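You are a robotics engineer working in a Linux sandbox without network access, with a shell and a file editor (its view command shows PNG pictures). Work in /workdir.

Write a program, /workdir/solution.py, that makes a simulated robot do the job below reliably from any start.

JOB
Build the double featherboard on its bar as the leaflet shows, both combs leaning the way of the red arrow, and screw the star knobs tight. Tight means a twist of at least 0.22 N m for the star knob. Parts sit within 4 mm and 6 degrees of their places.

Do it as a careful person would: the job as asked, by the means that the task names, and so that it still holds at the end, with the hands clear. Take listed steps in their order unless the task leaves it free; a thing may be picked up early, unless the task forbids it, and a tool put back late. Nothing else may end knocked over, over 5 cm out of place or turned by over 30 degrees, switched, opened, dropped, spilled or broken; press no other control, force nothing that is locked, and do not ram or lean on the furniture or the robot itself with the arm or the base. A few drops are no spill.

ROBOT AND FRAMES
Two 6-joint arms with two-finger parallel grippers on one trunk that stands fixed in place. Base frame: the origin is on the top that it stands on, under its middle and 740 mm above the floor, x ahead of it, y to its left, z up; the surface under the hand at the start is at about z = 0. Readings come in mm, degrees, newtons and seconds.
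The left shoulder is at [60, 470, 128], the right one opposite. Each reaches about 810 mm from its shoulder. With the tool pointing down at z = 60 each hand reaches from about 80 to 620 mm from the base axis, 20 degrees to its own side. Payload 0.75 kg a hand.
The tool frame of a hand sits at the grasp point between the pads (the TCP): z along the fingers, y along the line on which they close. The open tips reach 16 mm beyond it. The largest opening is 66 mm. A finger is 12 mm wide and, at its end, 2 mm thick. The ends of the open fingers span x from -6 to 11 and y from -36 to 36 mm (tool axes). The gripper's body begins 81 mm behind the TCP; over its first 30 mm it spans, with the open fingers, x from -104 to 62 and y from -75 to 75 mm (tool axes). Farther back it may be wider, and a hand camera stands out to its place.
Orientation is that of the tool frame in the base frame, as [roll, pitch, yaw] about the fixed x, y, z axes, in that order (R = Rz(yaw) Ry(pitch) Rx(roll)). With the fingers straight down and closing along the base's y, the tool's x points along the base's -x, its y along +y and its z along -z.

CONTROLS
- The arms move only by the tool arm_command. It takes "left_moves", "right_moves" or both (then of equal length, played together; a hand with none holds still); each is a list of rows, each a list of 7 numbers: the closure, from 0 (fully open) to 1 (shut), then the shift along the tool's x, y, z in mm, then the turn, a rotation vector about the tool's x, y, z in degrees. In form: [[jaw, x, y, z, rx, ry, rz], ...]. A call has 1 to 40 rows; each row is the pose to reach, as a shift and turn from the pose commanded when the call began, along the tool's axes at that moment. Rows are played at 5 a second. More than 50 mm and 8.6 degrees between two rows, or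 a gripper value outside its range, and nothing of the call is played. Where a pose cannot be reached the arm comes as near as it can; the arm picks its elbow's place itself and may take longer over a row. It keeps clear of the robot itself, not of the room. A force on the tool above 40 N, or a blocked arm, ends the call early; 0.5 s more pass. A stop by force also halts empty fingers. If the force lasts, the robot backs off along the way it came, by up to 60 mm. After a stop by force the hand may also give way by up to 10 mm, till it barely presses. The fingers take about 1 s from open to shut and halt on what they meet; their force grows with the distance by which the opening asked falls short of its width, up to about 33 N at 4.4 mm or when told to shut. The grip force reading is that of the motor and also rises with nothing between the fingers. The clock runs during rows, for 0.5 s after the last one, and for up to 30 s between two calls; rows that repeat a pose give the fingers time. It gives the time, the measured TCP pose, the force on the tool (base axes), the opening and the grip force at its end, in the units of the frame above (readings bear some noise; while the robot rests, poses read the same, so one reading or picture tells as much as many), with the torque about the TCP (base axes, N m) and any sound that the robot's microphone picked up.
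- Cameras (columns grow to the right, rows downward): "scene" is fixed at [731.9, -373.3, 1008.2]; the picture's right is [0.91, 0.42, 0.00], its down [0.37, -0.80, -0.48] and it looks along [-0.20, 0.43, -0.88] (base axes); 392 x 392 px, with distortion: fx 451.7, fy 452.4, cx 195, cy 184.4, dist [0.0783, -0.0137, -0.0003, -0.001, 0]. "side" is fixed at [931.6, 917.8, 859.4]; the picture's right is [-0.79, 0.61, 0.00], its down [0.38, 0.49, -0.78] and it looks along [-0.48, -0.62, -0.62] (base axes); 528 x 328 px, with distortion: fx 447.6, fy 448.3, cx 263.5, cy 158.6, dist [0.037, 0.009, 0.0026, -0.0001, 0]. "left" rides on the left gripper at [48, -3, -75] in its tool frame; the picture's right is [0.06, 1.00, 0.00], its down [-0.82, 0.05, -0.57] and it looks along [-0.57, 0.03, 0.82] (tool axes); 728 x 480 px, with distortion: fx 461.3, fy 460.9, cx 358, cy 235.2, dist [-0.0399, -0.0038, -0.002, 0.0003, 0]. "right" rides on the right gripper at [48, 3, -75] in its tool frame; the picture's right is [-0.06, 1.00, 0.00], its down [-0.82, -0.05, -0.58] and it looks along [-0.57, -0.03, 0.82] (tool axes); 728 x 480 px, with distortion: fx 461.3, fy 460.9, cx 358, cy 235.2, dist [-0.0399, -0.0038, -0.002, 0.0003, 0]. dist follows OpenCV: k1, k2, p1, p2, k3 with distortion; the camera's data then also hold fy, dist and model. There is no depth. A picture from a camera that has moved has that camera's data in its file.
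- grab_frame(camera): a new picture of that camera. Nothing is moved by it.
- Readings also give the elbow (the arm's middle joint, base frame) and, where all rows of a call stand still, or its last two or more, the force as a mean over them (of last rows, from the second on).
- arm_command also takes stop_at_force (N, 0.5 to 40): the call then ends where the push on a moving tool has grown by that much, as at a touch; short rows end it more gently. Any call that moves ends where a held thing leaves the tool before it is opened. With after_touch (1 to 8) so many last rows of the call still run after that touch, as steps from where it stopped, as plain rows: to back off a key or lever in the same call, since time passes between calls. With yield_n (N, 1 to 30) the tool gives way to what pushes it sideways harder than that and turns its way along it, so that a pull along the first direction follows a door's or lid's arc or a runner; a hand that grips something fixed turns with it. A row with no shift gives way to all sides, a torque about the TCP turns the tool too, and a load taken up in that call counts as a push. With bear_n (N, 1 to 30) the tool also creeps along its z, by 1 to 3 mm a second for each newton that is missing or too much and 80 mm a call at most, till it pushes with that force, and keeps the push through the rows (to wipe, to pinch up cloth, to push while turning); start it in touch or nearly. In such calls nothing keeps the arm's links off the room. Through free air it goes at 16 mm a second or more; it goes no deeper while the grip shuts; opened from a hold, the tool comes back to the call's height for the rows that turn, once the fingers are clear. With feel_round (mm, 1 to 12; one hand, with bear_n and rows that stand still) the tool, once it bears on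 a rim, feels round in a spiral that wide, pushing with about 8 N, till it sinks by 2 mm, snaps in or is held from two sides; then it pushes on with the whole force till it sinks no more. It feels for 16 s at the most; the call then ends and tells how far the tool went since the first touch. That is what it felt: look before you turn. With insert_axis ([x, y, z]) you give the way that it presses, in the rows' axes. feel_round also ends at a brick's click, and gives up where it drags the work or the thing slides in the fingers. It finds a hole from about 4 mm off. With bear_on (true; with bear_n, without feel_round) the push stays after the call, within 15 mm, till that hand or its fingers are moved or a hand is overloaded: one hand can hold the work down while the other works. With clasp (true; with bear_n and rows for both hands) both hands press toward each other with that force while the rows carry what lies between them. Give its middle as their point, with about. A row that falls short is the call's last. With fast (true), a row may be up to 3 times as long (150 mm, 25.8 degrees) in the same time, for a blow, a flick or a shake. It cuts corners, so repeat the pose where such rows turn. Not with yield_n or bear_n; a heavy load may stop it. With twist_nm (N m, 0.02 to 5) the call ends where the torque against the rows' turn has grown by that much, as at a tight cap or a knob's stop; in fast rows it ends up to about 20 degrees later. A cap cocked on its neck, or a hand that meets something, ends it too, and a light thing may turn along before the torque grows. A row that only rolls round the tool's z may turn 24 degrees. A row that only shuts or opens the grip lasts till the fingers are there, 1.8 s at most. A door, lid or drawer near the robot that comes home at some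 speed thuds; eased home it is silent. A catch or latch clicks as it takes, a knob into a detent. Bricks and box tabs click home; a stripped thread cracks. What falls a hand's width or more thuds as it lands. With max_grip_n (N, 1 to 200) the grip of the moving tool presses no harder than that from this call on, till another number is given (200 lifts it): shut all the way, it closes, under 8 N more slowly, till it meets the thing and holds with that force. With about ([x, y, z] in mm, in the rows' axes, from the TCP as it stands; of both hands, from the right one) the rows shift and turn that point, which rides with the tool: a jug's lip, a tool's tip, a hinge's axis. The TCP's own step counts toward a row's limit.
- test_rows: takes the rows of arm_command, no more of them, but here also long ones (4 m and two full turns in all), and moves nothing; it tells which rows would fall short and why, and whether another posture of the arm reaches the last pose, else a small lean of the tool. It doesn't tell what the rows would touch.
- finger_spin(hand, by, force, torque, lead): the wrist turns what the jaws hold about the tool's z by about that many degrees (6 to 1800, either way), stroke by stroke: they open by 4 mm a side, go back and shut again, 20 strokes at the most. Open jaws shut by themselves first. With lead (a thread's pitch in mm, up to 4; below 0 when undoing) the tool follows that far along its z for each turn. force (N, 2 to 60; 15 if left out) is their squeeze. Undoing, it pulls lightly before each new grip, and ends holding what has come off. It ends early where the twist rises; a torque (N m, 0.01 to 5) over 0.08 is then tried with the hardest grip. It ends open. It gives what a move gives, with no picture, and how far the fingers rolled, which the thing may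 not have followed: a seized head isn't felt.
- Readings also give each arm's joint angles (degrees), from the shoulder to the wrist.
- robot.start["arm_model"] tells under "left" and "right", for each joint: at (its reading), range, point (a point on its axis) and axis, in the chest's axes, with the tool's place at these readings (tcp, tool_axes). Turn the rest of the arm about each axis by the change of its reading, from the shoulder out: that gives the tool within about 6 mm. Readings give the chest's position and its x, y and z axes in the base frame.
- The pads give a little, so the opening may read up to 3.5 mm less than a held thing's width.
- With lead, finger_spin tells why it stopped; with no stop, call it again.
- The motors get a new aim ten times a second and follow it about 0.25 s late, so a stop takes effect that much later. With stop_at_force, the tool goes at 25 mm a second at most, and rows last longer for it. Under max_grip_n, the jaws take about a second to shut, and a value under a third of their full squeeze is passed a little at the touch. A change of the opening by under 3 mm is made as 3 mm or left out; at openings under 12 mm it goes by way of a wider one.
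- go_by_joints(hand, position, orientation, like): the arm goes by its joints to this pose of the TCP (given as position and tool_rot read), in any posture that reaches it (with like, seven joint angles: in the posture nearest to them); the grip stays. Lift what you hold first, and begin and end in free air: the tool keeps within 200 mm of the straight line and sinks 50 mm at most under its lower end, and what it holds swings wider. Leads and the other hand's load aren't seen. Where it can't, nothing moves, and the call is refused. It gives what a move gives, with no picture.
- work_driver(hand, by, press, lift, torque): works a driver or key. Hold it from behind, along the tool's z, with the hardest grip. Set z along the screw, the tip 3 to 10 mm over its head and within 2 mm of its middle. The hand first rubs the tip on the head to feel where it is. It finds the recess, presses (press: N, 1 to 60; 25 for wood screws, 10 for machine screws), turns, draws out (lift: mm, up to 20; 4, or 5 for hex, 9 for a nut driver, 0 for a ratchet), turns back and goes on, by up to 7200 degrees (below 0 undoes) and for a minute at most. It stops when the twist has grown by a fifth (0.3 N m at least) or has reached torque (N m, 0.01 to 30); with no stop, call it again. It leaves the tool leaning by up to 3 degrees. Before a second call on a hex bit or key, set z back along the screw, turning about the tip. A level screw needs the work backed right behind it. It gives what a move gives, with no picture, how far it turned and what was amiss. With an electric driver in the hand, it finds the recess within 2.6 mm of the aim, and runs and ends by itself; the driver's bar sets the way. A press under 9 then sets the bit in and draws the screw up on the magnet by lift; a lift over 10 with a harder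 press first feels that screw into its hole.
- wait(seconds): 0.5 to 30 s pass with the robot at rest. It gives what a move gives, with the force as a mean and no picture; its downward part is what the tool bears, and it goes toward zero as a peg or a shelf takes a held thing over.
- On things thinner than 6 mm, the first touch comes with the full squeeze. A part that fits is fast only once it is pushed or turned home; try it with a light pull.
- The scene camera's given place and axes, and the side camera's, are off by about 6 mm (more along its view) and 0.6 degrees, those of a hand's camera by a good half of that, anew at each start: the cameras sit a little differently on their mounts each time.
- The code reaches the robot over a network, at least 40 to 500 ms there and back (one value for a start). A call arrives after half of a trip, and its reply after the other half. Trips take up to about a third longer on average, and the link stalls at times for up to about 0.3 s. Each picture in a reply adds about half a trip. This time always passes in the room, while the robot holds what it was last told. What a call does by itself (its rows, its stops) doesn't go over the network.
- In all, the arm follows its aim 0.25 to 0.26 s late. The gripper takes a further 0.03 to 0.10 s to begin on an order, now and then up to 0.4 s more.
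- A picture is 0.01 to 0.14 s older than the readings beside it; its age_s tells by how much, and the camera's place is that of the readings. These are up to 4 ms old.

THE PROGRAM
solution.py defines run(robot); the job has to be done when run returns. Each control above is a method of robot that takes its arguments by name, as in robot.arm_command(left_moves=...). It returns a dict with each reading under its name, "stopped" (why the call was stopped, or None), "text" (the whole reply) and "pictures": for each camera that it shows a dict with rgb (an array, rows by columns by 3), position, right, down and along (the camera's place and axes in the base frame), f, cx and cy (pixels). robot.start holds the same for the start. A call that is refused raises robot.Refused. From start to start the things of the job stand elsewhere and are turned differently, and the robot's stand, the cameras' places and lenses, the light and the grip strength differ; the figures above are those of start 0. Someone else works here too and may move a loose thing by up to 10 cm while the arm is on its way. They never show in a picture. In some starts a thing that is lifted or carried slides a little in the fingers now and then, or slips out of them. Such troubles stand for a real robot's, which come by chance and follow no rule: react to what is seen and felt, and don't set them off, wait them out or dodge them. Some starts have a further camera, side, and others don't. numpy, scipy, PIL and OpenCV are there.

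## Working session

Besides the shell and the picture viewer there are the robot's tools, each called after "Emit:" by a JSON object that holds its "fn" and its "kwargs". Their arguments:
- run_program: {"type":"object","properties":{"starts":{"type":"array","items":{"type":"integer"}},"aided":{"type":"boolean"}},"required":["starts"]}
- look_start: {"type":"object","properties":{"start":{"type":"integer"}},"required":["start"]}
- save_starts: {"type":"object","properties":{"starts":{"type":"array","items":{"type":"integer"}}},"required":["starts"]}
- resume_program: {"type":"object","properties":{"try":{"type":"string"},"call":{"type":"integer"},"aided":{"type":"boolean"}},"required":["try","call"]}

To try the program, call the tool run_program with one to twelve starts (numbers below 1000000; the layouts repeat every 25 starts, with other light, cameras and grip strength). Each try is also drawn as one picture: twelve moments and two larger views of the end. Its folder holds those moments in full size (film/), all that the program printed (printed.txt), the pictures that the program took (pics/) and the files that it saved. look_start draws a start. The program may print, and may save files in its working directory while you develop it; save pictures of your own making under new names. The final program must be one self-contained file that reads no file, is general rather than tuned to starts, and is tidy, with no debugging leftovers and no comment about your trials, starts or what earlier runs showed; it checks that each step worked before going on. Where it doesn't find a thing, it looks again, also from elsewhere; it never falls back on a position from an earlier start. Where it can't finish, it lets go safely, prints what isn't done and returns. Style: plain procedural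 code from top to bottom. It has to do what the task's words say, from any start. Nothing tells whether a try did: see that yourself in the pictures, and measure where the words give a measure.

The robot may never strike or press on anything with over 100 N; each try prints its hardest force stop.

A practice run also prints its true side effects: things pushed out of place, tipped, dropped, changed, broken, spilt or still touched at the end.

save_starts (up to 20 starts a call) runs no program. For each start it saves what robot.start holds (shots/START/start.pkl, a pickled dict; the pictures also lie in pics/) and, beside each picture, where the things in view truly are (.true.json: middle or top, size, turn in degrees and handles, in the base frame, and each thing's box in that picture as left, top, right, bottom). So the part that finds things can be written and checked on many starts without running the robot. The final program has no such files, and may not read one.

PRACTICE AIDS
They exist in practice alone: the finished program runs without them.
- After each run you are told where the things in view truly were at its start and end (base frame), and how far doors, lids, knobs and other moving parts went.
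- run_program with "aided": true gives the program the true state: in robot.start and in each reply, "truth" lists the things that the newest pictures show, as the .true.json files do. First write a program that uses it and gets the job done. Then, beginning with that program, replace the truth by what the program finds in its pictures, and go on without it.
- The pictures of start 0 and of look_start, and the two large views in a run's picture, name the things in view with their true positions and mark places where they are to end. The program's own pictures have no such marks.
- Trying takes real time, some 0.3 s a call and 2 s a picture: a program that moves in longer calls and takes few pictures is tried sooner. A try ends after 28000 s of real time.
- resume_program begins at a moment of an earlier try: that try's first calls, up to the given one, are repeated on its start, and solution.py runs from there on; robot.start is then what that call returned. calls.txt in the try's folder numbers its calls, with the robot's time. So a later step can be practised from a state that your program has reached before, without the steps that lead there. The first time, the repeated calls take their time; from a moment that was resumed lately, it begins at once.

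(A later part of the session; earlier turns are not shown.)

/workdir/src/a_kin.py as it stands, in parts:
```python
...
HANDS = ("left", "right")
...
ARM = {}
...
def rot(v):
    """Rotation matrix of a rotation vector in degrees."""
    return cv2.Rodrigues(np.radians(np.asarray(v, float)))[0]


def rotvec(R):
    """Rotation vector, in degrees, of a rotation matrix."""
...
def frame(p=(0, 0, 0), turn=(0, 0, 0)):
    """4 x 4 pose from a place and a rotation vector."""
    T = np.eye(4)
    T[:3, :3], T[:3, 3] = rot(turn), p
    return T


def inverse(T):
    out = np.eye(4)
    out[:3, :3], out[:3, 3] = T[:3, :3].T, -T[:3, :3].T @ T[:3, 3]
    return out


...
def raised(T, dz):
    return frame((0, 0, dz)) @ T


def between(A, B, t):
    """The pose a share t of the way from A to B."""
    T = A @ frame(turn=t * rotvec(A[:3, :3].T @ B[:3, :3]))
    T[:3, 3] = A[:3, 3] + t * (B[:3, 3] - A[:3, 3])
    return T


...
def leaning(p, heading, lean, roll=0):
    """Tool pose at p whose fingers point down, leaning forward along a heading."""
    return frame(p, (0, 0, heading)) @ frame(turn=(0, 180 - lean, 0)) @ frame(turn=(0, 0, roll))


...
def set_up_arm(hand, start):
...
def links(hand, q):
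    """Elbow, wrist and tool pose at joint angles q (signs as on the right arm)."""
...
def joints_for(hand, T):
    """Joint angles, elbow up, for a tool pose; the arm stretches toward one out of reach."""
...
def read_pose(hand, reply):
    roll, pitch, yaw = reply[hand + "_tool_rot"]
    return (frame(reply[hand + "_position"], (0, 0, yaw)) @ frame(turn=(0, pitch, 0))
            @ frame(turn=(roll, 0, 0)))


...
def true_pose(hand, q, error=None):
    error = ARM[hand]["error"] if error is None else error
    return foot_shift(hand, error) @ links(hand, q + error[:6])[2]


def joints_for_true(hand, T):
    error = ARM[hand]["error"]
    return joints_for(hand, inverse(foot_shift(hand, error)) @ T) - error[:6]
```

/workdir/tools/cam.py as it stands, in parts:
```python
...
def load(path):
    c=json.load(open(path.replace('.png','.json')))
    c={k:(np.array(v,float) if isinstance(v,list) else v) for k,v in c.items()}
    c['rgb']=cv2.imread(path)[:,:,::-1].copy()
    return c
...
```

```bash
cd /workdir; cat src/x_ident2.py; cat tools/cam.py tools/mont.py tools/plot.py; cat tools/fit0.py
```

```text
import pickle
def play(robot, hand, qs, **kw):
    arm=ARM[hand]
    base=inverse(links(hand,arm['aim'])[2])
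    rows=[]
    for q in qs:
        T=base@links(hand,q)[2]
        rows.append([arm['jaw'],*map(float,T[:3,3]),*map(float,rotvec(T[:3,:3]))])
    r=robot.arm_command(**{hand+'_moves':rows},**kw)
    arm['aim']=np.array(qs[-1]); arm['q']=joints_for(hand,read_pose(hand,r))
    return r

BAND=np.array([.3,.72,.45,.15,.15,.32])
def run(robot):
    for h in HANDS: set_up_arm(h,robot.start)
    log=[]
    rng=np.random.default_rng(0)
    def goq(h,q,extra=[]):
        q0=ARM[h]['aim']
        n=int(np.ceil(max(np.abs(q-q0)[:3].sum()/4,np.abs(q-q0)[3:].sum()/5,1)*1.2))
        qs=[q0+(q-q0)*k/n for k in range(1,n+1)]+extra
        for a in range(0,len(qs),40): r=play(robot,h,qs[a:a+40])
    for h,s in (('left',1),('right',-1)):
        r=robot.go_by_joints(hand=h,position=[380,s*330,260],orientation=[180,0,180])
        open('log.txt','a').write(r['text']+'\n')
        ARM[h]['aim']=joints_for(h,leaning([380,s*330,260],0,0))
    for h,s in (('left',1),('right',-1)):
        k=0
        while k<16:
            p=np.array([rng.uniform(400,660),s*rng.uniform(150,400),rng.uniform(100,200)])
            T=leaning(p,bearing(p-ARM[h]['shoulder'])+rng.uniform(-40,40),rng.uniform(0,40),rng.uniform(-40,40))
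            q=joints_for(h,T)
            if q[2]<28: continue
            mode=k%4; k+=1
            goq(h,q); tr=[]
            g=np.zeros(6); push=np.zeros(6)
            for it in range(7):
                if mode<3:
                    amp=[np.linspace(3,.5,10),np.repeat(np.linspace(1.8,.5,6),2),np.linspace(2.2,.8,14)][mode]
                    sg=(-1)**(np.arange(len(amp))//(2 if mode==1 else 1))
                    play(robot,h,[q+g+a*BAND*[1,1,-1,1,-1,1] for a in amp*sg]+[q+g])
                    tr.append((ARM[h]['aim'],ARM[h]['q']))
                    g=g+(q-ARM[h]['q'])*(1 if it==0 else .6)
                else:
                    d=q-ARM[h]['q']
                    if it==0: g=np.array([0,-.4,0,0,-.2,0])
                    sg=np.sign(d)*(np.abs(d)>.04)
                    push=np.where(np.sign(push)==sg,push+.15*sg,.8*sg)
                    play(robot,h,[q+g+push*BAND]*2)
                    tr.append((ARM[h]['aim'],ARM[h]['q']))
            log.append((h,mode,q,tr))
        goq(h,joints_for(h,leaning([380,s*330,260],-s*20,0)))
    pickle.dump((log,ARM),open('log.pkl','wb'))
import numpy as np, cv2, json, pickle
def load(path):
    c=json.load(open(path.replace('.png','.json')))
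    c={k:(np.array(v,float) if isinstance(v,list) else v) for k,v in c.items()}
    c['rgb']=cv2.imread(path)[:,:,::-1].copy()
    return c
def proj(c,P):
    P=np.asarray(P,float)
    d=P-c['position']
    z=d@c['along']; x=d@c['right']/z; y=d@c['down']/z
    k1,k2,p1,p2,k3=c['dist']; r2=x*x+y*y
    g=1+k1*r2+k2*r2*r2+k3*r2**3
    return np.stack([c['cx']+c['f']*(x*g+2*p1*x*y+p2*(r2+2*x*x)),c['cy']+c['fy']*(y*g+p1*(r2+2*y*y)+2*p2*x*y)],-1)
def rect(c,ctr,yaw,w,h,z,s):
    u,v=np.meshgrid((np.arange(int(w*s))/s-w/2),-(np.arange(int(h*s))/s-h/2))
    a=np.radians(yaw)
    P=np.stack([ctr[0]+u*np.cos(a)-v*np.sin(a),ctr[1]+u*np.sin(a)+v*np.cos(a),np.full_like(u,z)],-1)
    q=proj(c,P).astype(np.float32)
    return cv2.remap(c['rgb'],q[...,0],q[...,1],cv2.INTER_CUBIC)
def truth(i):
    th={}
    for c in ['scene','side','left','right']:
        for t in json.load(open(f'/workdir/shots/{i}/pics/000_{c}.true.json'))['things']:
            th[(t['name'],tuple(t['centre']))]=t
    return [t for k,t in sorted(th.items())]
import sys, cv2, numpy as np
def mont(files, cols, out, scale=1.0, labels=None):
    ims=[]
    for i,f in enumerate(files):
        im=cv2.imread(f) if isinstance(f,str) else f
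        im=cv2.resize(im,None,fx=scale,fy=scale,interpolation=cv2.INTER_CUBIC if scale>1 else cv2.INTER_AREA)
        if labels: cv2.putText(im,str(labels[i]),(3,14),0,0.5,(0,0,255),1)
        ims.append(im)
    h=max(i.shape[0] for i in ims); w=max(i.shape[1] for i in ims)
    rows=(len(ims)+cols-1)//cols
    M=np.zeros((rows*h,cols*w,3),np.uint8)
    for k,im in enumerate(ims):
        M[(k//cols)*h:(k//cols)*h+im.shape[0],(k%cols)*w:(k%cols)*w+im.shape[1]]=im
    cv2.imwrite(out,M)
if __name__=='__main__':
    out,cols,scale=sys.argv[1],int(sys.argv[2]),float(sys.argv[3])
    fs=sys.argv[4:]
    mont(fs,cols,out,scale,[f.split('/')[-1] if 'shots' not in f else f.split('/')[1] for f in fs])
import numpy as np, cv2
COL=[(255,0,0),(0,150,0),(0,0,255),(200,0,200),(0,160,200),(0,0,0)]
def plot(panels,out,w=1400,h=190):
    im=np.full((h*len(panels),w,3),255,np.uint8)
    for i,(name,Y) in enumerate(panels):
        Y=np.array(Y,float); Y=Y.reshape(len(Y),-1); lo,hi=np.nanmin(Y),np.nanmax(Y); hi+=1e-6
        y=lambda v:i*h+h-8-(v-lo)/(hi-lo)*(h-16)
        for v in np.linspace(lo,hi,5):
            cv2.line(im,(50,int(y(v))),(w,int(y(v))),(220,220,220)); cv2.putText(im,f'{v:.2f}',(0,int(y(v))+4),0,.38,(0,0,0))
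        for k in range(Y.shape[1]):
            cv2.polylines(im,[np.c_[50+np.arange(len(Y))*(w-55)/len(Y),y(Y[:,k])].astype(np.int32)],False,COL[k%6],1,cv2.LINE_AA)
        cv2.putText(im,name,(60,i*h+20),0,.5,(0,0,0))
    cv2.imwrite(out,im)
import numpy as np, cv2, pickle
from scipy.spatial.transform import Rotation as Rot
from scipy.optimize import least_squares
from cam import proj
def rz(a): return Rot.from_euler('z',a,degrees=True).as_matrix()
def seg(a,b,step=4):
    a,b=np.array(a,float),np.array(b,float); L=np.linalg.norm(b-a); n=max(1,int(L/step))
    t=(np.arange(n)+.5)/n
    return np.hstack([a+t[:,None]*(b-a),np.tile((b-a)/L,(n,1))])
def circ(r,z,n=24,c=(0,0)):
    a=np.arange(n)*2*np.pi/n
    return np.stack([c[0]+r*np.cos(a),c[1]+r*np.sin(a),z+0*a,-np.sin(a),np.cos(a),0*a],1)
def poly(pts,z,step=4):
    return np.vstack([seg([*pts[i],z],[*pts[(i+1)%len(pts)],z],step) for i in range(len(pts))])
def sides(r,z0,z1,eye,c=(0,0),step=3):
    d=eye[:2]-c; a=np.arctan2(d[1],d[0]); b=np.arccos(min(1,r/np.linalg.norm(d)))
    return np.vstack([seg([c[0]+r*np.cos(t),c[1]+r*np.sin(t),z0],[c[0]+r*np.cos(t),c[1]+r*np.sin(t),z1],step) for t in (a+b,a-b)])
def facing(C,eye,s=1,c=(0,0)):
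    n=np.stack([C[:,4],-C[:,3]],1); d=eye[:2]-C[:,:2]
    return C[s*np.sum(n*d,1)/np.linalg.norm(d,axis=1)>0.1]
G0=dict(sp_r=14,sp_h=4.5,sp_c=1,wa_r=12,wa_h=4.3,kn_i=5.5,fb_l=70,fb_a=-29,fb_b=7,fb_s=45,fb_sy=-7,fb_sr=4.5,fb_sl=2,
 ho_l=110,ho_w=24,ho_z=9,bar_z=9.5,st_r=4,st_s=45,mat_l=430,mat_w=170,ar0=68,ar1=82,ar2=94,arw=2.5,arh=6.5)
def model(kind,eye,G):
    if kind=='spacer':
        return [circ(G['sp_h'],18,16),facing(circ(G['sp_r']-.3,17.7),eye,-1),sides(G['sp_r'],3,16,eye)]
    if kind=='washer':
        return [facing(circ(G['wa_r'],3),eye,-1),facing(circ(G['wa_r'],0),eye,1)]
    if kind=='knob':
        return [circ(G['kn_i'],22,20)]
    if kind=='featherboard':
        l,a,b=G['fb_l'],G['fb_a'],G['fb_b']
        out=[poly([(-l,a),(l,a),(l,b),(-l,b)],18,5)]
        for s in (-1,1):
            C=circ(G['fb_sr'],18,16,(s*G['fb_s'],G['fb_sy'])); C[:,1]+=G['fb_sl']*np.sign(np.round(-C[:,3],6)); out.append(C)
        return out
    if kind=='bar':
        l,w=G['ho_l'],G['ho_w']
        out=[facing(poly([(-l,-w),(l,-w),(l,w),(-l,w)],G['ho_z'],5),eye,-1)]
        a0,a1,a2,w,h=[G[k] for k in('ar0','ar1','ar2','arw','arh')]
        out.append(poly([(a0,-w),(a1,-w),(a1,-h),(a2,0),(a1,h),(a1,w),(a0,w)],G['bar_z'],3))
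        for s in(-1,1): out.append(sides(G['st_r'],14,76,eye,np.array([s*G['st_s'],0]),5))
        return out
    if kind=='board':
        l,w=G['mat_l'],G['mat_w']
        return [poly([(-l,-w),(l,-w),(l,w),(-l,w)],0,12)]
def objs(T):
    out=[]
    for t in T:
        k=t['name'].split()[-1]
        if k=='leaflet': continue
        out.append(dict(kind=k,p=np.array([*t['centre'][:2],9. if k=='board' else t['foot_top_z'][0]]),R=rz(t['yaw'])))
    return out
def camR(c):
    R=np.stack([c['right'],c['down'],c['along']],1); u,_,v=np.linalg.svd(R); return u@v
def withpose(c,R,p):
    return dict(c,right=R[:,0],down=R[:,1],along=R[:,2],position=p)
def world(O,c,G):
    W=[];I=[]
    for i,o in enumerate(O):
        eye=o['R'].T@(c['position']-o['p'])
        C=np.vstack(model(o['kind'],eye,G))
        W.append(np.hstack([C[:,:3]@o['R'].T+o['p'],C[:,3:]@o['R'].T])); I+= [i]*len(C)
    return np.vstack(W),np.array(I)
def pix(c,W,mask):
    d=W[:,:3]-c['position']; z=d@c['along']
    ok=(z>20)&(z>0.6*np.linalg.norm(d,axis=1))
    q=proj(c,W[:,:3]); t=proj(c,W[:,:3]+.1*W[:,3:])-q; t/=np.linalg.norm(t,axis=1)[:,None]+1e-12
    H,Wd=mask.shape
    ok&=(q[:,0]>3)&(q[:,0]<Wd-4)&(q[:,1]>3)&(q[:,1]<H-4)
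    ok[ok]=~mask[q[ok,1].astype(int),q[ok,0].astype(int)]
    return q,np.stack([-t[:,1],t[:,0]],1),ok
def tensor(rgb,s):
    im=cv2.GaussianBlur(rgb.astype(np.float32),(0,0),s)
    gx=cv2.Sobel(im,-1,1,0)/8; gy=cv2.Sobel(im,-1,0,1)/8
    return (gx*gx).sum(2),(gx*gy).sum(2),(gy*gy).sum(2)
def coarse(c,O,G,mask):
    a,b,d=tensor(c['rgb'],1.5); m=np.sqrt(a+d)+1e-6; k=np.minimum(m,8)/8/(m*m)*(~mask)
    u=cv2.GaussianBlur((a-d)*k,(0,0),2); v=cv2.GaussianBlur(2*b*k,(0,0),2)
    W,I=world(O,c,G); R0=camR(c); best=(-1,)
    d=W[:,:3]-c['position']; keep=d@c['along']>0.65*np.linalg.norm(d,axis=1); W=W[keep]
    for ax in np.arange(-7,7.1,.7):
      for ay in np.arange(-7,7.1,.7):
        for az in np.arange(-6,6.1,1.5):
            R=R0@Rot.from_rotvec([ax,ay,az],degrees=True).as_matrix()
            q,n,ok=pix(withpose(c,R,c['position']),W,mask)
            x,y=q[ok].round().astype(int).T; n=n[ok]
            s=np.sum(u[y,x]*(n[:,0]**2-n[:,1]**2)+v[y,x]*2*n[:,0]*n[:,1])
            if s>best[0]: best=(s,R)
    return withpose(c,best[1],c['position'])
def edges(c,q,n,L):
    im=c.setdefault('sm',cv2.GaussianBlur(c['rgb'].astype(np.float32),(0,0),.7))
    s=np.arange(-L-1,L+1.01,.5); t=np.stack([n[:,1],-n[:,0]],1)
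    pr=0
    for k in(-1,0,1):
        xy=(q[:,None]+s[None,:,None]*n[:,None]+k*t[:,None]).astype(np.float32)
        pr=pr+cv2.remap(im,xy[...,0],xy[...,1],cv2.INTER_LINEAR,borderMode=cv2.BORDER_REPLICATE)/3
    g=np.linalg.norm(pr[:,2:]-pr[:,:-2],axis=2); s=s[1:-1]
    pk=(g[:,1:-1]>=g[:,2:])&(g[:,1:-1]>g[:,:-2])
    j=np.argmax(pk*np.minimum(g[:,1:-1],40)*np.exp(-.5*(s[1:-1]/(.7*L))**2),1)+1; i=np.arange(len(q))
    a,b,d=g[i,j-1],g[i,j],g[i,j+1]
    off=s[j]+.25*(a-d)/np.minimum(a-2*b+d,-1e-6)
    return off,(b>5)&pk[i,j-1]
def refine(c,O,G,mask,Ls=(10,6,4,3,3)):
    for L in Ls:
        W,I=world(O,c,G); q,n,ok=pix(c,W,mask); idx=np.where(ok)[0]
        if len(idx)<20: return None
        off,g=edges(c,q[idx],n[idx],L); idx=idx[g]; Q=q[idx]+off[g,None]*n[idx]; N=n[idx]
        R0,p0=camR(c),c['position']
        f=lambda x:withpose(c,R0@Rot.from_rotvec(x[:3],degrees=True).as_matrix(),p0+x[3:])
        res=lambda x:np.r_[np.sum((proj(f(x),W[idx,:3])-Q)*N,1),x*.01]
        s=least_squares(res,np.zeros(6),loss='cauchy',f_scale=L/5); c=f(s.x)
    c['meas']=(idx,Q,N,I[idx]); c['inl']=np.mean(np.abs(s.fun[:-6])<1)*len(idx)/ok.sum(); c['cov']=np.linalg.inv(s.jac.T@s.jac)
    return c
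def draw(c,O,G,mask,s=1):
    im=cv2.resize(c['rgb'][:,:,::-1],None,fx=s,fy=s,interpolation=cv2.INTER_CUBIC)
    W,I=world(O,c,G); q,n,ok=pix(c,W,mask)
    for x,y in q[ok]: cv2.circle(im,(int((x+.5)*s),int((y+.5)*s)),1,(0,255,0),-1)
    return im
def fmask(log,h):
    m=np.percentile([p['rgb'].max(2) for hh,r,p in log if hh==h],40,axis=0)
    m=(m<110).astype(np.uint8)
    m=cv2.morphologyEx(m,cv2.MORPH_OPEN,np.ones((9,9)))
    return cv2.dilate(m,np.ones((11,11)))>0
```

View /workdir/start0/pics/000_scene.png

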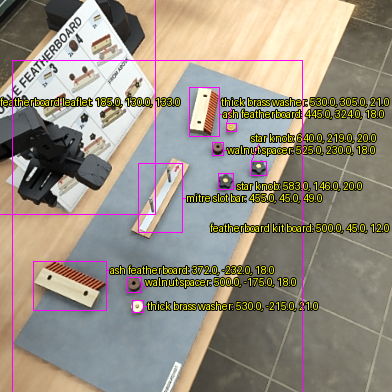

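```bash
cd /workdir; cat tools/a3.py; cat shots/0/pics/000_scene.true.json | head -c 3000; ls runs/005_start0/pics | head; ls runs/011_start1; cat runs/011_start1/calls.txt | head -20
```

```text
import sys; sys.path.insert(0,'tools')
from fit0 import *
np.set_printoptions(precision=2,suppress=True,linewidth=200)
J6=[0,1,3,4,5,6]
def fk(am,q):
    R=np.eye(3); t=np.zeros(3); ax=[]; pt=[]
    for j,a in zip(J6,q):
        w=np.array(am['axis'][j]); w=w/np.linalg.norm(w); p=np.array(am['point'][j])+[0,0,128]
        ax.append(R@w); pt.append(R@p+t)
        Q=Rot.from_rotvec(w*(a-am['at'][j]),degrees=True).as_matrix()
        t=R@(p-Q@p)+t; R=R@Q
    return R@np.array(am['tool_axes']).T,R@(np.array(am['tcp'])+[0,0,128])+t,np.array(ax),np.array(pt)
def data():
  for s in (0,1,2):
    log,T,AM=pickle.load(open(f'runs/005_start{s}/log.pkl','rb')); out,M,O,G=pickle.load(open(f'view/fitb{s}.pkl','rb'))
    for hh in('left','right'):
        rows=[];prev=None
        for (h,r,c),c1 in zip(log,out):
            if h!=hh: continue
            q=np.array(r[h+'_joint angles'])[J6]; dq=np.sign(q-prev) if prev is not None else q*0; prev=q
            if c1 is None or c1['inl']<.85: continue
            Rt=Rot.from_euler('xyz',r[h+'_tool_rot'],degrees=True).as_matrix(); pt=np.array(r[h+'_position'])
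            Rf,pf,ax,P=fk(AM[h],q)
            e=np.r_[Rot.from_matrix(camR(c).T@camR(c1)).as_rotvec(degrees=True),c1['position']-c['position']]
            rows.append(dict(q=q,dq=dq,Rt=Rt,pt=pt,pf=pf,ax=ax,P=P,e=e,c=c,cov=c1['cov'],F=np.array(r[h+'_wrist_force']),c1=c1))
        yield s,hh,rows
if __name__=='__main__':
  for s,h,rows in data():
    print(s,h,len(rows),'fk err',np.abs([r['pf']-r['pt'] for r in rows]).max(0),'mount',np.mean([r['Rt'].T@(r['c']['position']-r['pt']) for r in rows],0),np.std([r['Rt'].T@(r['c']['position']-r['pt']) for r in rows],0))
    for mode in ('mount','joints','+sag','+dir','+base'):
        A=[];B=[];Wt=[]
        for r in rows:
            Rc=camR(r['c']); pc=r['c']['position']
            Jj=np.vstack([Rc.T@r['ax'].T,np.cross(r['ax'],pc-r['P']).T*np.pi/180])
            Jm=np.block([[np.eye(3),np.zeros((3,3))],[np.zeros((3,3)),r['Rt']]])
            cols=[Jm]
            if mode!='mount': cols.append(Jj)
            ms=[((r['P'][1]+r['P'][2])/2,.8,1),((r['P'][2]+r['P'][4])/2,.7,2),(r['pt']-110*r['Rt'][:,2],.7,5)]
            tq=np.array([sum(m*np.cross(x-r['P'][j],[0,0,-9.8e-3])@r['ax'][j] for x,m,l in ms if l>=j) for j in range(6)])
            if mode in('+sag','+dir','+base'): cols.append((Jj*tq)[:,1:5])
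            if mode=='+dir': cols.append(Jj*r['dq'])
            if mode=='+base': cols.append(np.vstack([np.c_[Rc.T,np.zeros((3,3))],np.c_[np.cross(np.eye(3),pc-r['P'][1]).T*np.pi/180,np.eye(3)]]))
            L=np.linalg.cholesky(np.linalg.inv(r['cov']+np.diag([.03]*3+[.1]*3)**2)).T
            A.append(np.hstack(cols)); B.append(r['e']); Wt.append(L)
        AA=np.vstack([w@a for w,a in zip(Wt,A)]); BB=np.hstack([w@b for w,b in zip(Wt,B)])
        x=np.linalg.solve(AA.T@AA+.05*np.eye(AA.shape[1]),AA.T@BB)
        R=np.array([b-a@x for a,b in zip(A,B)])
        print('  ',mode,'chi',round(np.std(BB-AA@x),2),'res',R.std(0),'x',x if mode in('+sag','+dir') else '')
{"time_s": 0.0, "things": [{"name": "ash featherboard", "centre": [372.0, -232.0, 18.0], "size": [141.0, 58.0, 18.0], "yaw": 2.0, "tilt": 0, "foot_top_z": [9.0, 27.0], "box": [33, 261, 106, 310]}, {"name": "ash featherboard", "centre": [445.0, 324.0, 18.0], "size": [141.0, 58.0, 18.0], "yaw": -75.0, "tilt": 0, "foot_top_z": [9.0, 27.0], "box": [189, 87, 219, 136]}, {"name": "walnut spacer", "centre": [500.0, -175.0, 18.0], "size": [28.0, 28.0, 18.0], "yaw": 175.0, "tilt": 0, "foot_top_z": [9.0, 27.0], "box": [127, 277, 141, 292]}, {"name": "thick brass washer", "centre": [530.0, -215.0, 21.0], "size": [24.0, 24.0, 3.0], "yaw": 90.0, "tilt": 0, "foot_top_z": [19.0, 22.0], "box": [132, 300, 143, 312]}, {"name": "walnut spacer", "centre": [525.0, 230.0, 18.0], "size": [28.0, 28.0, 18.0], "yaw": 90.0, "tilt": 0, "foot_top_z": [9.0, 27.0], "box": [212, 142, 223, 155]}, {"name": "thick brass washer", "centre": [530.0, 305.0, 21.0], "size": [24.0, 24.0, 3.0], "yaw": 90.0, "tilt": 0, "foot_top_z": [19.0, 22.0], "box": [226, 123, 236, 131]}, {"name": "star knob", "centre": [583.0, 146.0, 20.0], "size": [37.0, 38.0, 22.0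], "yaw": 35.0, "tilt": 0, "foot_top_z": [9.0, 31.0], "box": [218, 173, 233, 189]}, {"name": "star knob", "centre": [640.0, 219.0, 20.0], "size": [37.0, 38.0, 22.0], "yaw": 154.0, "tilt": 0, "foot_top_z": [9.0, 31.0], "box": [251, 161, 266, 175]}, {"name": "mitre slot bar", "centre": [455.0, 45.0, 49.0], "size": [200.0, 19.0, 80.0], "yaw": 90.0, "tilt": 0, "foot_top_z": [9.0, 89.0], "box": [138, 163, 182, 232]}, {"name": "featherboard leaflet", "centre": [185.0, 130.0, 133.0], "size": [420.0, 193.0, 265.0], "yaw": 88.0, "tilt": 0, "foot_top_z": [0.0, 265.0], "box": [-17, -6, 155, 214]}, {"name": "featherboard kit board", "centre": [500.0, 45.0, 12.0], "size": [860.0, 340.0, 24.0], "yaw": 90.0, "tilt": 0, "foot_top_z": [0.0, 24.0], "box": [12, 60, 302, 397]}]}000_left.json
000_left.png
000_right.json
000_right.png
000_scene.json
000_scene.png
000_side.json
000_side.png
005_left.json
005_left.png
calls.txt
film
film.png
log.pkl
log.txt
pics
printed.txt
solution.py
1 1.4 s go_by_joints
2 2.9 s go_by_joints
3 11.7 s arm_command
4 13.7 s arm_command
5 16.6 s arm_command
6 19.6 s arm_command
7 22.5 s arm_command
8 25.4 s arm_command
9 28.4 s arm_command
10 31.3 s arm_command
11 34.2 s arm_command
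12 43.0 s arm_command
13 47.7 s arm_command
14 51.0 s arm_command
15 54.4 s arm_command
16 57.7 s arm_command
17 61.2 s arm_command
18 64.5 s arm_command
19 67.8 s arm_command
20 71.2 s arm_command
```

```bash
cd /workdir; python3 - <<'E'
import pickle,numpy as np
np.set_printoptions(precision=2,suppress=True,linewidth=200)
E=pickle.load(open('view/err.pkl','rb'))
for k,v in E.items(): print(k,v[0])
for s in (0,1,2):
    out,M,O,G=pickle.load(open(f'view/fitb{s}.pkl','rb'))
    for o in O: print(s,o['kind'],o['p'],round(np.degrees(np.arctan2(o['R'][1,0],o['R'][0,0])),1))
E
cat runs/011_start1/log.txt | head -30; cat tools/a5.py | head -50
```

```text
(0, 'left') [-0.23  0.06  0.13  1.31 -2.16 -1.55 -6.94 -2.92 -0.77  0.06 -0.15 -0.02 -0.96  2.27 -4.95  0.25  0.11  0.03]
(0, 'right') [ 0.03  0.17 -0.24 -0.04  0.87 -2.72  1.37 -1.15 -1.25 -0.13 -0.23  0.    0.9  -1.33  0.31  0.02 -0.12 -0.09]
(1, 'left') [ 0.99 -0.13 -0.34 -3.44  1.41  1.73  2.8   2.77 -2.05 -0.42  0.24  0.06  1.66 -0.51 -0.81 -0.01  0.05  0.06]
(1, 'right') [ 0.33  0.23 -0.05 -1.11  0.06  0.85 -1.14 -0.16 -0.4  -0.07 -0.2   0.03 -2.05  2.38 -1.99  0.12 -0.15 -0.12]
(2, 'left') [ 0.63  0.02  0.03 -2.46  1.   -2.01  4.92  3.63 -1.27 -0.21 -0.09  0.05  5.01 -2.37 -4.89 -0.46 -0.02 -0.01]
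(2, 'right') [ 0.    0.07 -0.06 -0.15  1.11 -3.44  4.38 -0.03  0.72 -0.11 -0.02  0.   -1.03  1.37 -0.82 -0.03  0.   -0.04]
0 featherboard [ 371.5  -232.73    9.  ] 2.0
0 featherboard [444.46 324.81   9.  ] -75.5
0 spacer [ 500.   -175.44    9.  ] 175.0
0 washer [ 530.46 -215.03   19.  ] 90.0
0 spacer [525.1  230.08   9.  ] 90.0
0 washer [530.23 305.21  19.  ] 90.0
0 knob [582.52 144.81   9.  ] 35.0
0 knob [641.73 218.04   9.  ] 154.0
0 bar [455.08  44.79   9.  ] 90.0
0 board [500.  45.   9.] 90.0
1 featherboard [ 456.24 -215.74    9.  ] 79.4
1 featherboard [418.99 342.69   9.  ] -113.9
1 spacer [ 537.04 -209.09    9.  ] 75.0
1 washer [ 580.3 -215.    19. ] 90.0
1 spacer [523.04 286.4    9.  ] -174.0
1 washer [580.29 305.41  19.  ] 90.0
1 knob [640.5  52.    9. ] 93.0
1 knob [638.44 168.06   9.  ] -44.0
1 bar [504.96  45.09   9.  ] 90.0
1 board [550.  45.   9.] 90.0
2 featherboard [ 448.23 -196.58    9.  ] -111.1
2 featherboard [360.87 403.77   9.  ] 36.9
2 spacer [545.21 -85.91   9.  ] 10.0
2 washer [ 530.4  -164.81   19.  ] 90.0
2 spacer [481.06 343.06   9.  ] -97.0
2 washer [530.3  355.09  19.  ] 90.0
2 knob [634.74  -8.56   9.  ] -15.0
2 knob [589.77 402.09   9.  ] -49.0
2 bar [455.04  95.64   9.  ] 90.0
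2 board [500.  95.   9.] 90.0
time_s: 1.4
left_position: [381.9, 327.2, 251.6]
left_tool_rot: [179.3, -1.2, -179.9]
left_wrist_force: [2.0, -1.2, 0.9]
left_wrist_torque: [0.01, 0.05, 0.03]
left_grip_width: 66.0
left_grasp_force: 0.1
left_joint angles: [24.0, -0.3, 0.0, 85.9, -0.1, 95.8, 24.0]
left_elbow: [113.0, 446.0, 428.1]
right_position: [324.5, -137.0, 229.6]
right_tool_rot: [-179.1, -0.8, -179.5]
right_wrist_force: [0.0, 0.5, 0.2]
right_wrist_torque: [-0.01, -0.02, -0.01]
right_grip_width: 66.0
right_grasp_force: 0.1
right_joint angles: [51.5, 14.0, 0.0, 71.3, 0.1, 95.9, 50.9]
right_elbow: [141.1, -368.0, 405.0]
chest position: [-0.1, 0.1, 128.0]
chest axes: [[1.0, 0.0, 0.0], [0.0, 1.0, 0.0], [0.0, 0.0, 1.0]]
time_s: 2.9
left_position: [381.4, 327.5, 251.1]
left_tool_rot: [179.3, -1.2, 179.9]
left_wrist_force: [2.7, -1.6, 1.6]
left_wrist_torque: [0.01, 0.02, 0.03]
left_grip_width: 66.0
left_grasp_force: 0.1
left_joint angles: [24.0, -0.4, 0.0, 86.2, -0.1, 95.7, 23.8]
left_elbow: [111.7, 446.9, 428.1]
right_position: [382.6, -327.9, 251.6]
right_tool_rot: [-179.5, -1.5, 179.7]
import pickle,sys
sys.path.insert(0,'src')
from a_kin import *
np.set_printoptions(precision=2,suppress=True,linewidth=200)
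log,A=pickle.load(open(sys.argv[1],'rb')); ARM.update(A)
for m in range(4):
    L=[l for l in log if l[1]==m]
    E=np.array([[links(h,b)[2][:3,3]-links(h,q)[2][:3,3] for a,b in tr] for h,_,q,tr in L])
    Q=np.array([[b-q for a,b in tr] for h,_,q,tr in L])
    print(m,'xy',np.sqrt((E[...,:2]**2).sum(2).mean(0)),'z',np.sqrt((E[...,2]**2).mean(0)),'q',np.sqrt((Q[:,3:]**2).mean((0,1))))
for h in HANDS:
    L=[l for l in log if l[1]<3 and l[0]==h]
    g=np.array([np.mean([a-b for a,b in l[3]],0) for l in L]); print(h,g.mean(0),g.std(0))
    X=[]
    for l in L:
        e,w,T=links(h,l[2]); sh=ARM[h]['shoulder']; u=np.array([np.cos(np.radians(l[2][0])),np.sin(np.radians(l[2][0])),0])
        X.append([1,(e-sh)@u/300,(w-e)@u/300,T[:3,2]@u])
    X=np.array(X)
    for j,c in ((1,[0,1,3]),(2,[0,3]),(4,[0,3])):
        b=np.linalg.lstsq(X[:,c],g[:,j],rcond=None)[0]; print('      j',j,b,np.std(g[:,j]-X[:,c]@b).round(2),end='')
    print()
```

```bash
cd /workdir; cat > src/b_move.py <<'E'


# ---------------------------------------------------------------- moving

# Degrees by which each joint's aim may change before friction lets the joint follow.
BAND = np.array([0.3, 0.72, 0.45, 0.15, 0.15, 0.32])


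def sag(hand, q):
    """Degrees by which each joint's aim has to lead to bear the arm's weight."""
    elbow, _, T = links(hand, q)
    out = rot((0, 0, q[0]))[:, 0]
    reach, tilt = (elbow - ARM[hand]["shoulder"]) @ out / 300, T[:3, 2] @ out
    return ARM[hand]["sag"] + [0, -0.55 - 0.87 * reach - 0.2 * tilt, -0.7 - 0.14 * tilt, 0, 0.05 - 0.3 * tilt, 0]


def note(hand, reply):
    ARM[hand]["q"] = joints_for(hand, read_pose(hand, reply))
    ARM[hand]["width"] = reply[hand + "_grip_width"]
    ARM[hand]["reply"] = reply
    return reply


def where(hand):
    return true_pose(hand, ARM[hand]["q"])


def play(robot, hand, aims, **options):
    """Play joint aims as rows of tool poses."""
    arm = ARM[hand]
    for first in range(0, len(aims), 40):
        batch = aims[first:first + 40]
        back = inverse(links(hand, arm["aim"])[2])
        steps = [back @ links(hand, q)[2] for q in batch]
        rows = [[arm["jaw"], *T[:3, 3].tolist(), *rotvec(T[:3, :3]).tolist()] for T in steps]
        reply = note(hand, robot.arm_command(**{hand + "_moves": rows}, **options))
        arm["aim"] = np.array(batch[-1])
        if reply["stopped"]:
            break
    return reply


def anchor(robot, hand, q):
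    """Make the commanded pose known exactly."""
    T = links(hand, q)[2]
    R = T[:3, :3]
    angles = np.degrees([np.arctan2(R[2, 1], R[2, 2]), -np.arcsin(R[2, 0]), np.arctan2(R[1, 0], R[0, 0])])
    note(hand, robot.go_by_joints(hand=hand, position=T[:3, 3].tolist(), orientation=angles.tolist()))
    ARM[hand]["aim"] = np.array(q)


def led(hand, qs):
    """Aims that take the joints along qs against weight and friction."""
    last, push, aims = ARM[hand]["goal"], ARM[hand]["push"], []
    for q in qs:
        push = np.clip(push + (q - last) * 8, -0.8, 0.8)
        aims.append(q + sag(hand, q) + push * BAND)
        last = q
    ARM[hand]["goal"], ARM[hand]["push"] = last, push
    return aims


def line(hand, A, B, step=25, turn=6):
    """Joint angles along the straight way from pose A to pose B."""
    n = int(np.ceil(max(np.linalg.norm(B[:3, 3] - A[:3, 3]) / step,
                        np.linalg.norm(rotvec(A[:3, :3].T @ B[:3, :3])) / turn, 1)))
    return [joints_for_true(hand, between(A, B, k / n)) for k in range(1, n + 1)]


def goal(hand):
    return true_pose(hand, ARM[hand]["goal"])


def glide(robot, hand, T, step=25, **options):
    return play(robot, hand, led(hand, line(hand, goal(hand), T, step)), **options)


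def swing(robot, hand, q):
    """Go straight in joint space."""
    q0 = ARM[hand]["goal"]
    n = int(np.ceil(max(np.abs(q - q0)[:3].sum() / 3, np.abs(q - q0).sum() / 6, 1)))
    return play(robot, hand, led(hand, [q0 + (q - q0) * k / n for k in range(1, n + 1)]))


def shake(hand, q, sizes):
    """Aims that swing about q, so that friction leaves the joints in the middle."""
    signs = (-1.0) ** np.arange(len(sizes))
    middle = q + sag(hand, q)
    ARM[hand]["goal"], ARM[hand]["push"] = q, np.zeros(6)
    return [middle + a * BAND * [1, 1, -1, 1, -1, 1] for a in signs * sizes] + [middle]


def settle(robot, hand, T, within=1.0, tries=5):
    q = joints_for_true(hand, T)
    for k in range(tries):
        play(robot, hand, shake(hand, q, np.linspace(2.0, 0.8, 10)))
        miss = where(hand)[:3, 3] - T[:3, 3]
        if np.linalg.norm(miss * [1, 1, 0.5]) < within:
            break
        ARM[hand]["sag"] = ARM[hand]["sag"] + 0.5 * (q - ARM[hand]["q"])
    return miss


def set_jaw(robot, hand, opening, rows=3, **options):
    ARM[hand]["jaw"] = float(np.clip(1 - opening / 66, 0, 1))
    return play(robot, hand, [ARM[hand]["aim"]] * rows, **options)
E
cat > tools/mkx.py <<'E'
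import sys,pickle,numpy as np
# build an experiment: kinematics + motion + offline calibration + given script
E=pickle.load(open('/workdir/view/err.pkl','rb'))
s=open('/workdir/src/a_kin.py').read()+open('/workdir/src/b_move.py').read()
s+='\nERR='+repr({k:v[0].round(4).tolist() for k,v in E.items()})+'\n'
OB={}
for i in (0,1,2):
    out,M,O,G=pickle.load(open(f'/workdir/view/fitb{i}.pkl','rb'))
    OB[i]=[(o['kind'],o['p'].round(2).tolist(),round(float(np.degrees(np.arctan2(o['R'][1,0],o['R'][0,0]))),2)) for o in O]
s+='OB='+repr(OB)+'\n'
s+='''
import pickle
np.set_printoptions(precision=2,suppress=True,linewidth=200)
def say(*a):
    open('log.txt','a').write(' '.join(str(x) for x in a)+'\\n')
def boot(robot,S,resume=False):
    for h in HANDS:
        set_up_arm(h,robot.start); ARM[h]['error']=np.array(ERR[S,h]); ARM[h]['push']=np.zeros(6)
    for h,s in (('left',1),('right',-1)):
        q=joints_for(h,leaning([380,s*330,260],-s*20,0)); anchor(robot,h,q); ARM[h]['goal']=q
def state(h,tag,T=None):
    r=ARM[h]['reply']; W=where(h)
    say(tag,'t',r['time_s'],'p',W[:3,3],'' if T is None else ('miss',W[:3,3]-T[:3,3],rotvec(W[:3,:3]@T[:3,:3].T)),'F',r[h+'_wrist_force'],'M',r[h+'_wrist_torque'],'w',r[h+'_grip_width'],r[h+'_grasp_force'],r['stopped'] or '')
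def snap(robot,cam,tag,names=()):
    r=robot.grab_frame(camera=cam); cv2.imwrite(f'x_{tag}.png',r['pictures'][cam]['rgb'][:,:,::-1])
    for t in r.get('truth',[]):
        if any(n in t['name'] for n in names): say('   truth',t['name'],t['centre'],t['yaw'],t['tilt'],t['foot_top_z'])
'''
s+=open(sys.argv[1]).read()
open('/workdir/solution.py','w').write(s)
E
cat > src/x_e1.py <<'E'
def run(robot):
    S=0; boot(robot,S); h='left'
    O=OB[S]; bar=np.array(O[8][1])
    # stiffness: press shut fingers on the mat
    p=np.array([560,380,9+16+10.]); T=leaning(p,0,0)
    swing(robot,h,joints_for_true(h,raised(T,60))); set_jaw(robot,h,0); glide(robot,h,T); settle(robot,h,T); state(h,'hover',T)
    for dz in range(3,37,3):
        glide(robot,h,raised(T,-dz)); state(h,f'down {dz}',T)
    glide(robot,h,raised(T,60)); set_jaw(robot,h,66)
    # board
    B=frame(O[1][1],(0,0,O[1][2])); goalB=frame(bar+[-6.8,0,9.6],(0,0,90))
    G=leaning([0,0,20],180,20)
    T=B@G; say('q',joints_for_true(h,T),joints_for_true(h,raised(goalB@G,75)))
    swing(robot,h,joints_for_true(h,raised(T,80))); glide(robot,h,raised(T,25)); settle(robot,h,raised(T,25)); state(h,'over',raised(T,25)); snap(robot,h,'b0')
    glide(robot,h,T,5); state(h,'at',T); set_jaw(robot,h,0,5); state(h,'grip',T); snap(robot,h,'b1',['ash'])
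    Gm=inverse(B)@where(h); say('G',Gm[:3,3])
    glide(robot,h,raised(T,110)); state(h,'lift',raised(T,110)); snap(robot,h,'b2',['ash'])
    T=goalB@frame([Gm[0,3],0,Gm[2,3]])@leaning([0,0,0],180,20); H=raised(T,70.4+5)
    swing(robot,h,joints_for_true(h,raised(H,25))); glide(robot,h,H); settle(robot,h,H,.6); state(h,'hover',H); snap(robot,h,'b3',['ash','bar'])
    for dz in (3,6,9,12,15,20,30,50,70,76):
        glide(robot,h,raised(H,-dz),3); state(h,f'down {dz}',raised(H,-dz))
        if where(h)[2,3]-H[2,3]+dz>8: break
    snap(robot,h,'b4',['ash','bar'])
    set_jaw(robot,h,66); glide(robot,h,raised(goal(h),90)); snap(robot,h,'b5',['ash','bar'])
E
python3 tools/mkx.py src/x_e1.py
```

```text
(no output)
```

Emit:
{"fn": "run_program", "kwargs": {"starts": [0], "aided": true}}

```text
start 0: the program ran to its end; ended at 94 s after 53 calls; force stops 0; side effects: none; picture: runs/012_start0/film.png
truly, at the start (base frame, mm): ash featherboard middle [372.0, -232.0, 18.0], turned 2.0 degrees; ash featherboard middle [445.0, 324.0, 18.0], turned -75.0 degrees; walnut spacer middle [500.0, -175.0, 18.0], turned 175.0 degrees; thick brass washer middle [530.0, -215.0, 21.0], turned 90.0 degrees; walnut spacer middle [525.0, 230.0, 18.0], turned 90.0 degrees; thick brass washer middle [530.0, 305.0, 21.0], turned 90.0 degrees; star knob middle [583.0, 146.0, 20.0], turned 35.0 degrees; star knob middle [640.0, 219.0, 20.0], turned 154.0 degrees; mitre slot bar middle [455.0, 45.0, 49.0], turned 90.0 degrees; featherboard leaflet middle [185.0, 130.0, 133.0], turned 88.0 degrees; featherboard kit board middle [500.0, 45.0, 12.0], turned 90.0 degrees
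truly, at the end (base frame, mm): ash featherboard middle [372.0, -232.0, 18.0], turned 2.0 degrees; ash featherboard middle [449.0, 45.0, 28.0], turned 90.0 degrees; walnut spacer middle [500.0, -175.0, 18.0], turned 175.0 degrees; thick brass washer middle [530.0, -215.0, 21.0], turned 90.0 degrees; walnut spacer middle [525.0, 230.0, 18.0], turned 90.0 degrees; thick brass washer middle [530.0, 305.0, 21.0], turned 90.0 degrees; star knob middle [583.0, 146.0, 20.0], turned 35.0 degrees; star knob middle [640.0, 219.0, 20.0], turned 154.0 degrees; mitre slot bar middle [455.0, 45.0, 49.0], turned 90.0 degrees; featherboard kit board middle [500.0, 45.0, 12.0], turned 90.0 degrees; featherboard leaflet middle [185.0, 130.0, 133.0], turned 88.0 degrees
```

```bash
cd /workdir/runs/012_start0; cat log.txt; python3 ../../tools/mont.py ../../view/m.png 3 0.7 x_b*.png
```

```text
hover t 15.3 p [560.1  380.52  35.19] ('miss', array([0.1 , 0.52, 0.19]), array([0.02, 0.12, 0.14])) F [0.1, -0.7, 0.3] M [-0.03, 0.02, -0.03] w 0.0 23.8 
down 3 t 16.2 p [561.1  380.39  34.45] ('miss', array([ 1.1 ,  0.39, -0.55]), array([ 0.01, -0.28,  0.03])) F [0.2, 0.0, 1.5] M [0.02, 0.0, 0.0] w 0.0 24.1 
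down 6 t 17.1 p [561.1  380.4   31.83] ('miss', array([ 1.1 ,  0.4 , -3.17]), array([ 0.01, -0.18,  0.02])) F [0.5, -0.3, 0.9] M [-0.01, 0.03, -0.03] w 0.0 24.8 
down 9 t 17.9 p [561.49 380.18  29.05] ('miss', array([ 1.49,  0.18, -5.95]), array([ 0.  , -0.28,  0.11])) F [0.9, -0.7, 1.2] M [-0.01, 0.05, -0.03] w 0.0 24.4 
down 12 t 18.8 p [560.89 380.49  26.04] ('miss', array([ 0.89,  0.49, -8.96]), array([ 0.  , -0.18,  0.1 ])) F [-0.6, -0.2, 0.2] M [-0.04, 0.03, -0.01] w 0.0 23.9 
down 15 t 19.7 p [561.09 380.28  24.34] ('miss', array([  1.09,   0.28, -10.66]), array([-0.  , -0.18,  0.1 ])) F [-0.1, 0.0, 4.8] M [0.02, 0.12, 0.0] w 0.0 24.0 
down 18 t 20.6 p [561.19 380.28  24.35] ('miss', array([  1.19,   0.28, -10.65]), array([-0.  , -0.28,  0.09])) F [-3.1, 2.0, 8.6] M [0.03, 0.18, -0.02] w 0.0 24.6 
down 21 t 21.4 p [561.99 380.27  24.28] ('miss', array([  1.99,   0.27, -10.72]), array([-0.01, -0.48,  0.09])) F [-4.2, 0.2, 14.7] M [0.02, 0.29, 0.0] w 0.0 24.5 
down 24 t 22.3 p [562.49 380.26  24.41] ('miss', array([  2.49,   0.26, -10.59]), array([-0.02, -0.68,  0.09])) F [-5.2, 1.4, 16.3] M [0.03, 0.35, -0.01] w 0.0 24.7 
down 27 t 23.2 p [562.99 380.25  24.54] ('miss', array([  2.99,   0.25, -10.46]), array([-0.12, -0.98,  0.08])) F [-6.1, 0.9, 19.2] M [0.04, 0.33, -0.03] w 0.0 24.0 
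down 30 t 24.1 p [563.19 379.94  24.56] ('miss', array([  3.19,  -0.06, -10.44]), array([-0.13, -1.08,  0.08])) F [-6.3, 0.8, 20.1] M [0.02, 0.34, -0.03] w 0.0 24.4 
down 33 t 24.9 p [563.88 380.03  24.5 ] ('miss', array([  3.88,   0.03, -10.5 ]), array([-0.14, -1.38,  0.07])) F [-7.9, 1.5, 24.3] M [0.03, 0.4, -0.06] w 0.0 24.1 
down 36 t 25.8 p [564.38 379.73  24.32] ('miss', array([  4.38,  -0.27, -10.68]), array([-0.24, -1.58,  0.06])) F [-9.7, 1.8, 26.6] M [0.06, 0.48, -0.07] w 0.0 24.1 
q [ -26.75   28.72   90.14   13.93   77.3  -135.73] [-41.55  38.05  56.71 -17.    74.29  52.87]
over t 43.6 p [444.64 325.28  54.27] ('miss', array([0.18, 0.47, 0.27]), array([-0.1 ,  0.22,  0.13])) F [-0.9, 0.3, -0.2] M [0.01, -0.02, -0.01] w 66.1 0.0 
at t 45.8 p [445.71 324.53  31.49] ('miss', array([ 1.25, -0.28,  2.49]), array([-0.37, -0.18, -0.08])) F [0.6, -0.9, 0.7] M [-0.02, 0.05, 0.0] w 66.1 0.2 
grip t 47.7 p [445.71 324.72  30.29] ('miss', array([ 1.25, -0.09,  1.29]), array([-0.37, -0.18, -0.08])) F [0.4, -0.5, 3.5] M [-0.08, 0.04, 0.04] w 57.0 33.2 
   truth ash featherboard [372.0, -232.0, 18.0] 2.0 0 [9.0, 27.0]
   truth ash featherboard [446.0, 325.0, 18.0] -76.0 0 [9.0, 27.0]
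   truth thick brass washer [530.0, -215.0, 21.0] 90.0 0 [19.0, 22.0]
   truth thick brass washer [530.0, 305.0, 21.0] 90.0 0 [19.0, 22.0]
G [ 0.4   1.19 21.29]
lift t 49.7 p [444.66 325.3  135.42] ('miss', array([ 0.2 ,  0.49, -3.58]), array([-0.09, -0.02,  0.35])) F [0.5, -0.9, -2.2] M [0.03, -0.03, 0.05] w 57.0 33.0 
   truth ash featherboard [372.0, -232.0, 18.0] 2.0 0 [9.0, 27.0]
   truth ash featherboard [445.0, 325.0, 124.0] -75.0 0 [114.0, 133.0]
   truth thick brass washer [530.0, -215.0, 21.0] 90.0 0 [19.0, 22.0]
   truth thick brass washer [530.0, 305.0, 21.0] 90.0 0 [19.0, 22.0]
hover t 76.4 p [448.71  44.99 115.81] ('miss', array([ 0.43, -0.2 ,  0.52]), array([-0.03, -0.15, -0.04])) F [-0.6, 1.1, -0.8] M [0.02, 0.02, -0.02] w 57.0 33.2 
   truth ash featherboard [372.0, -232.0, 18.0] 2.0 0 [9.0, 27.0]
   truth ash featherboard [448.0, 47.0, 104.0] 90.0 0 [94.0, 113.0]
   truth thick brass washer [530.0, -215.0, 21.0] 90.0 0 [19.0, 22.0]
   truth thick brass washer [530.0, 305.0, 21.0] 90.0 0 [19.0, 22.0]
   truth mitre slot bar [455.0, 45.0, 49.0] 90.0 0 [9.0, 89.0]
down 3 t 77.8 p [448.9   44.22 112.14] ('miss', array([ 0.62, -0.97, -0.15]), array([-0.24, -0.34,  0.1 ])) F [2.5, -2.8, -0.3] M [0.09, 0.0, 0.04] w 57.0 33.6 
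down 6 t 78.9 p [448.79  44.46 108.75] ('miss', array([ 0.51, -0.73, -0.55]), array([-0.34, -0.34,  0.29])) F [1.5, -2.6, 0.5] M [0.01, 0.04, 0.02] w 57.0 32.6 
down 9 t 79.8 p [449.19  44.16 108.66] ('miss', array([ 0.91, -1.03,  2.37]), array([-0.44, -0.43,  0.32])) F [0.3, -0.5, 0.2] M [0.01, 0.07, 0.0] w 57.0 32.1 
down 12 t 80.8 p [448.99  44.58 106.26] ('miss', array([ 0.71, -0.61,  2.97]), array([-0.34, -0.43,  0.41])) F [2.1, -1.0, 0.5] M [0.07, 0.02, 0.0] w 57.0 32.8 
down 15 t 81.9 p [449.68  43.98 106.  ] ('miss', array([ 1.4 , -1.2 ,  5.71]), array([-0.54, -0.71,  0.3 ])) F [-0.1, -0.1, 1.0] M [0.05, 0.02, 0.02] w 57.0 32.4 
down 20 t 83.1 p [448.48  44.33  99.13] ('miss', array([ 0.2 , -0.86,  3.84]), array([-0.42, -0.34,  0.25])) F [-2.0, 1.1, -1.0] M [-0.01, -0.02, 0.04] w 57.0 32.8 
down 30 t 84.5 p [448.77  43.68  89.82] ('miss', array([ 0.49, -1.5 ,  4.53]), array([-0.41, -0.44, -0.04])) F [0.5, -1.1, -0.7] M [0.03, 0.01, -0.02] w 57.0 33.2 
down 50 t 86.7 p [448.54  44.02  69.38] ('miss', array([ 0.26, -1.17,  4.09]), array([-0.37, -0.36, -0.24])) F [0.0, -0.1, 0.5] M [0.08, 0.04, 0.03] w 57.0 33.5 
down 70 t 88.8 p [448.51  44.15  49.89] ('miss', array([ 0.23, -1.04,  4.6 ]), array([-0.47, -0.46, -0.07])) F [0.6, -0.7, -0.1] M [0.04, 0.01, 0.0] w 57.0 32.7 
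down 76 t 90.0 p [449.1   43.58  43.99] ('miss', array([ 0.82, -1.61,  4.7 ]), array([-0.46, -0.47, -0.08])) F [1.4, -0.2, 0.0] M [0.02, 0.01, 0.0] w 57.0 33.6 
   truth ash featherboard [372.0, -232.0, 18.0] 2.0 0 [9.0, 27.0]
   truth ash featherboard [449.0, 45.0, 32.0] 90.0 1 [22.0, 42.0]
   truth thick brass washer [530.0, -215.0, 21.0] 90.0 0 [19.0, 22.0]
   truth thick brass washer [530.0, 305.0, 21.0] 90.0 0 [19.0, 22.0]
   truth mitre slot bar [455.0, 45.0, 49.0] 90.0 0 [9.0, 89.0]
   truth ash featherboard [372.0, -232.0, 18.0] 2.0 0 [9.0, 27.0]
   truth ash featherboard [449.0, 45.0, 28.0] 90.0 0 [19.0, 37.0]
   truth thick brass washer [530.0, -215.0, 21.0] 90.0 0 [19.0, 22.0]
   truth thick brass washer [530.0, 305.0, 21.0] 90.0 0 [19.0, 22.0]
   truth mitre slot bar [455.0, 45.0, 49.0] 90.0 0 [9.0, 89.0]
```

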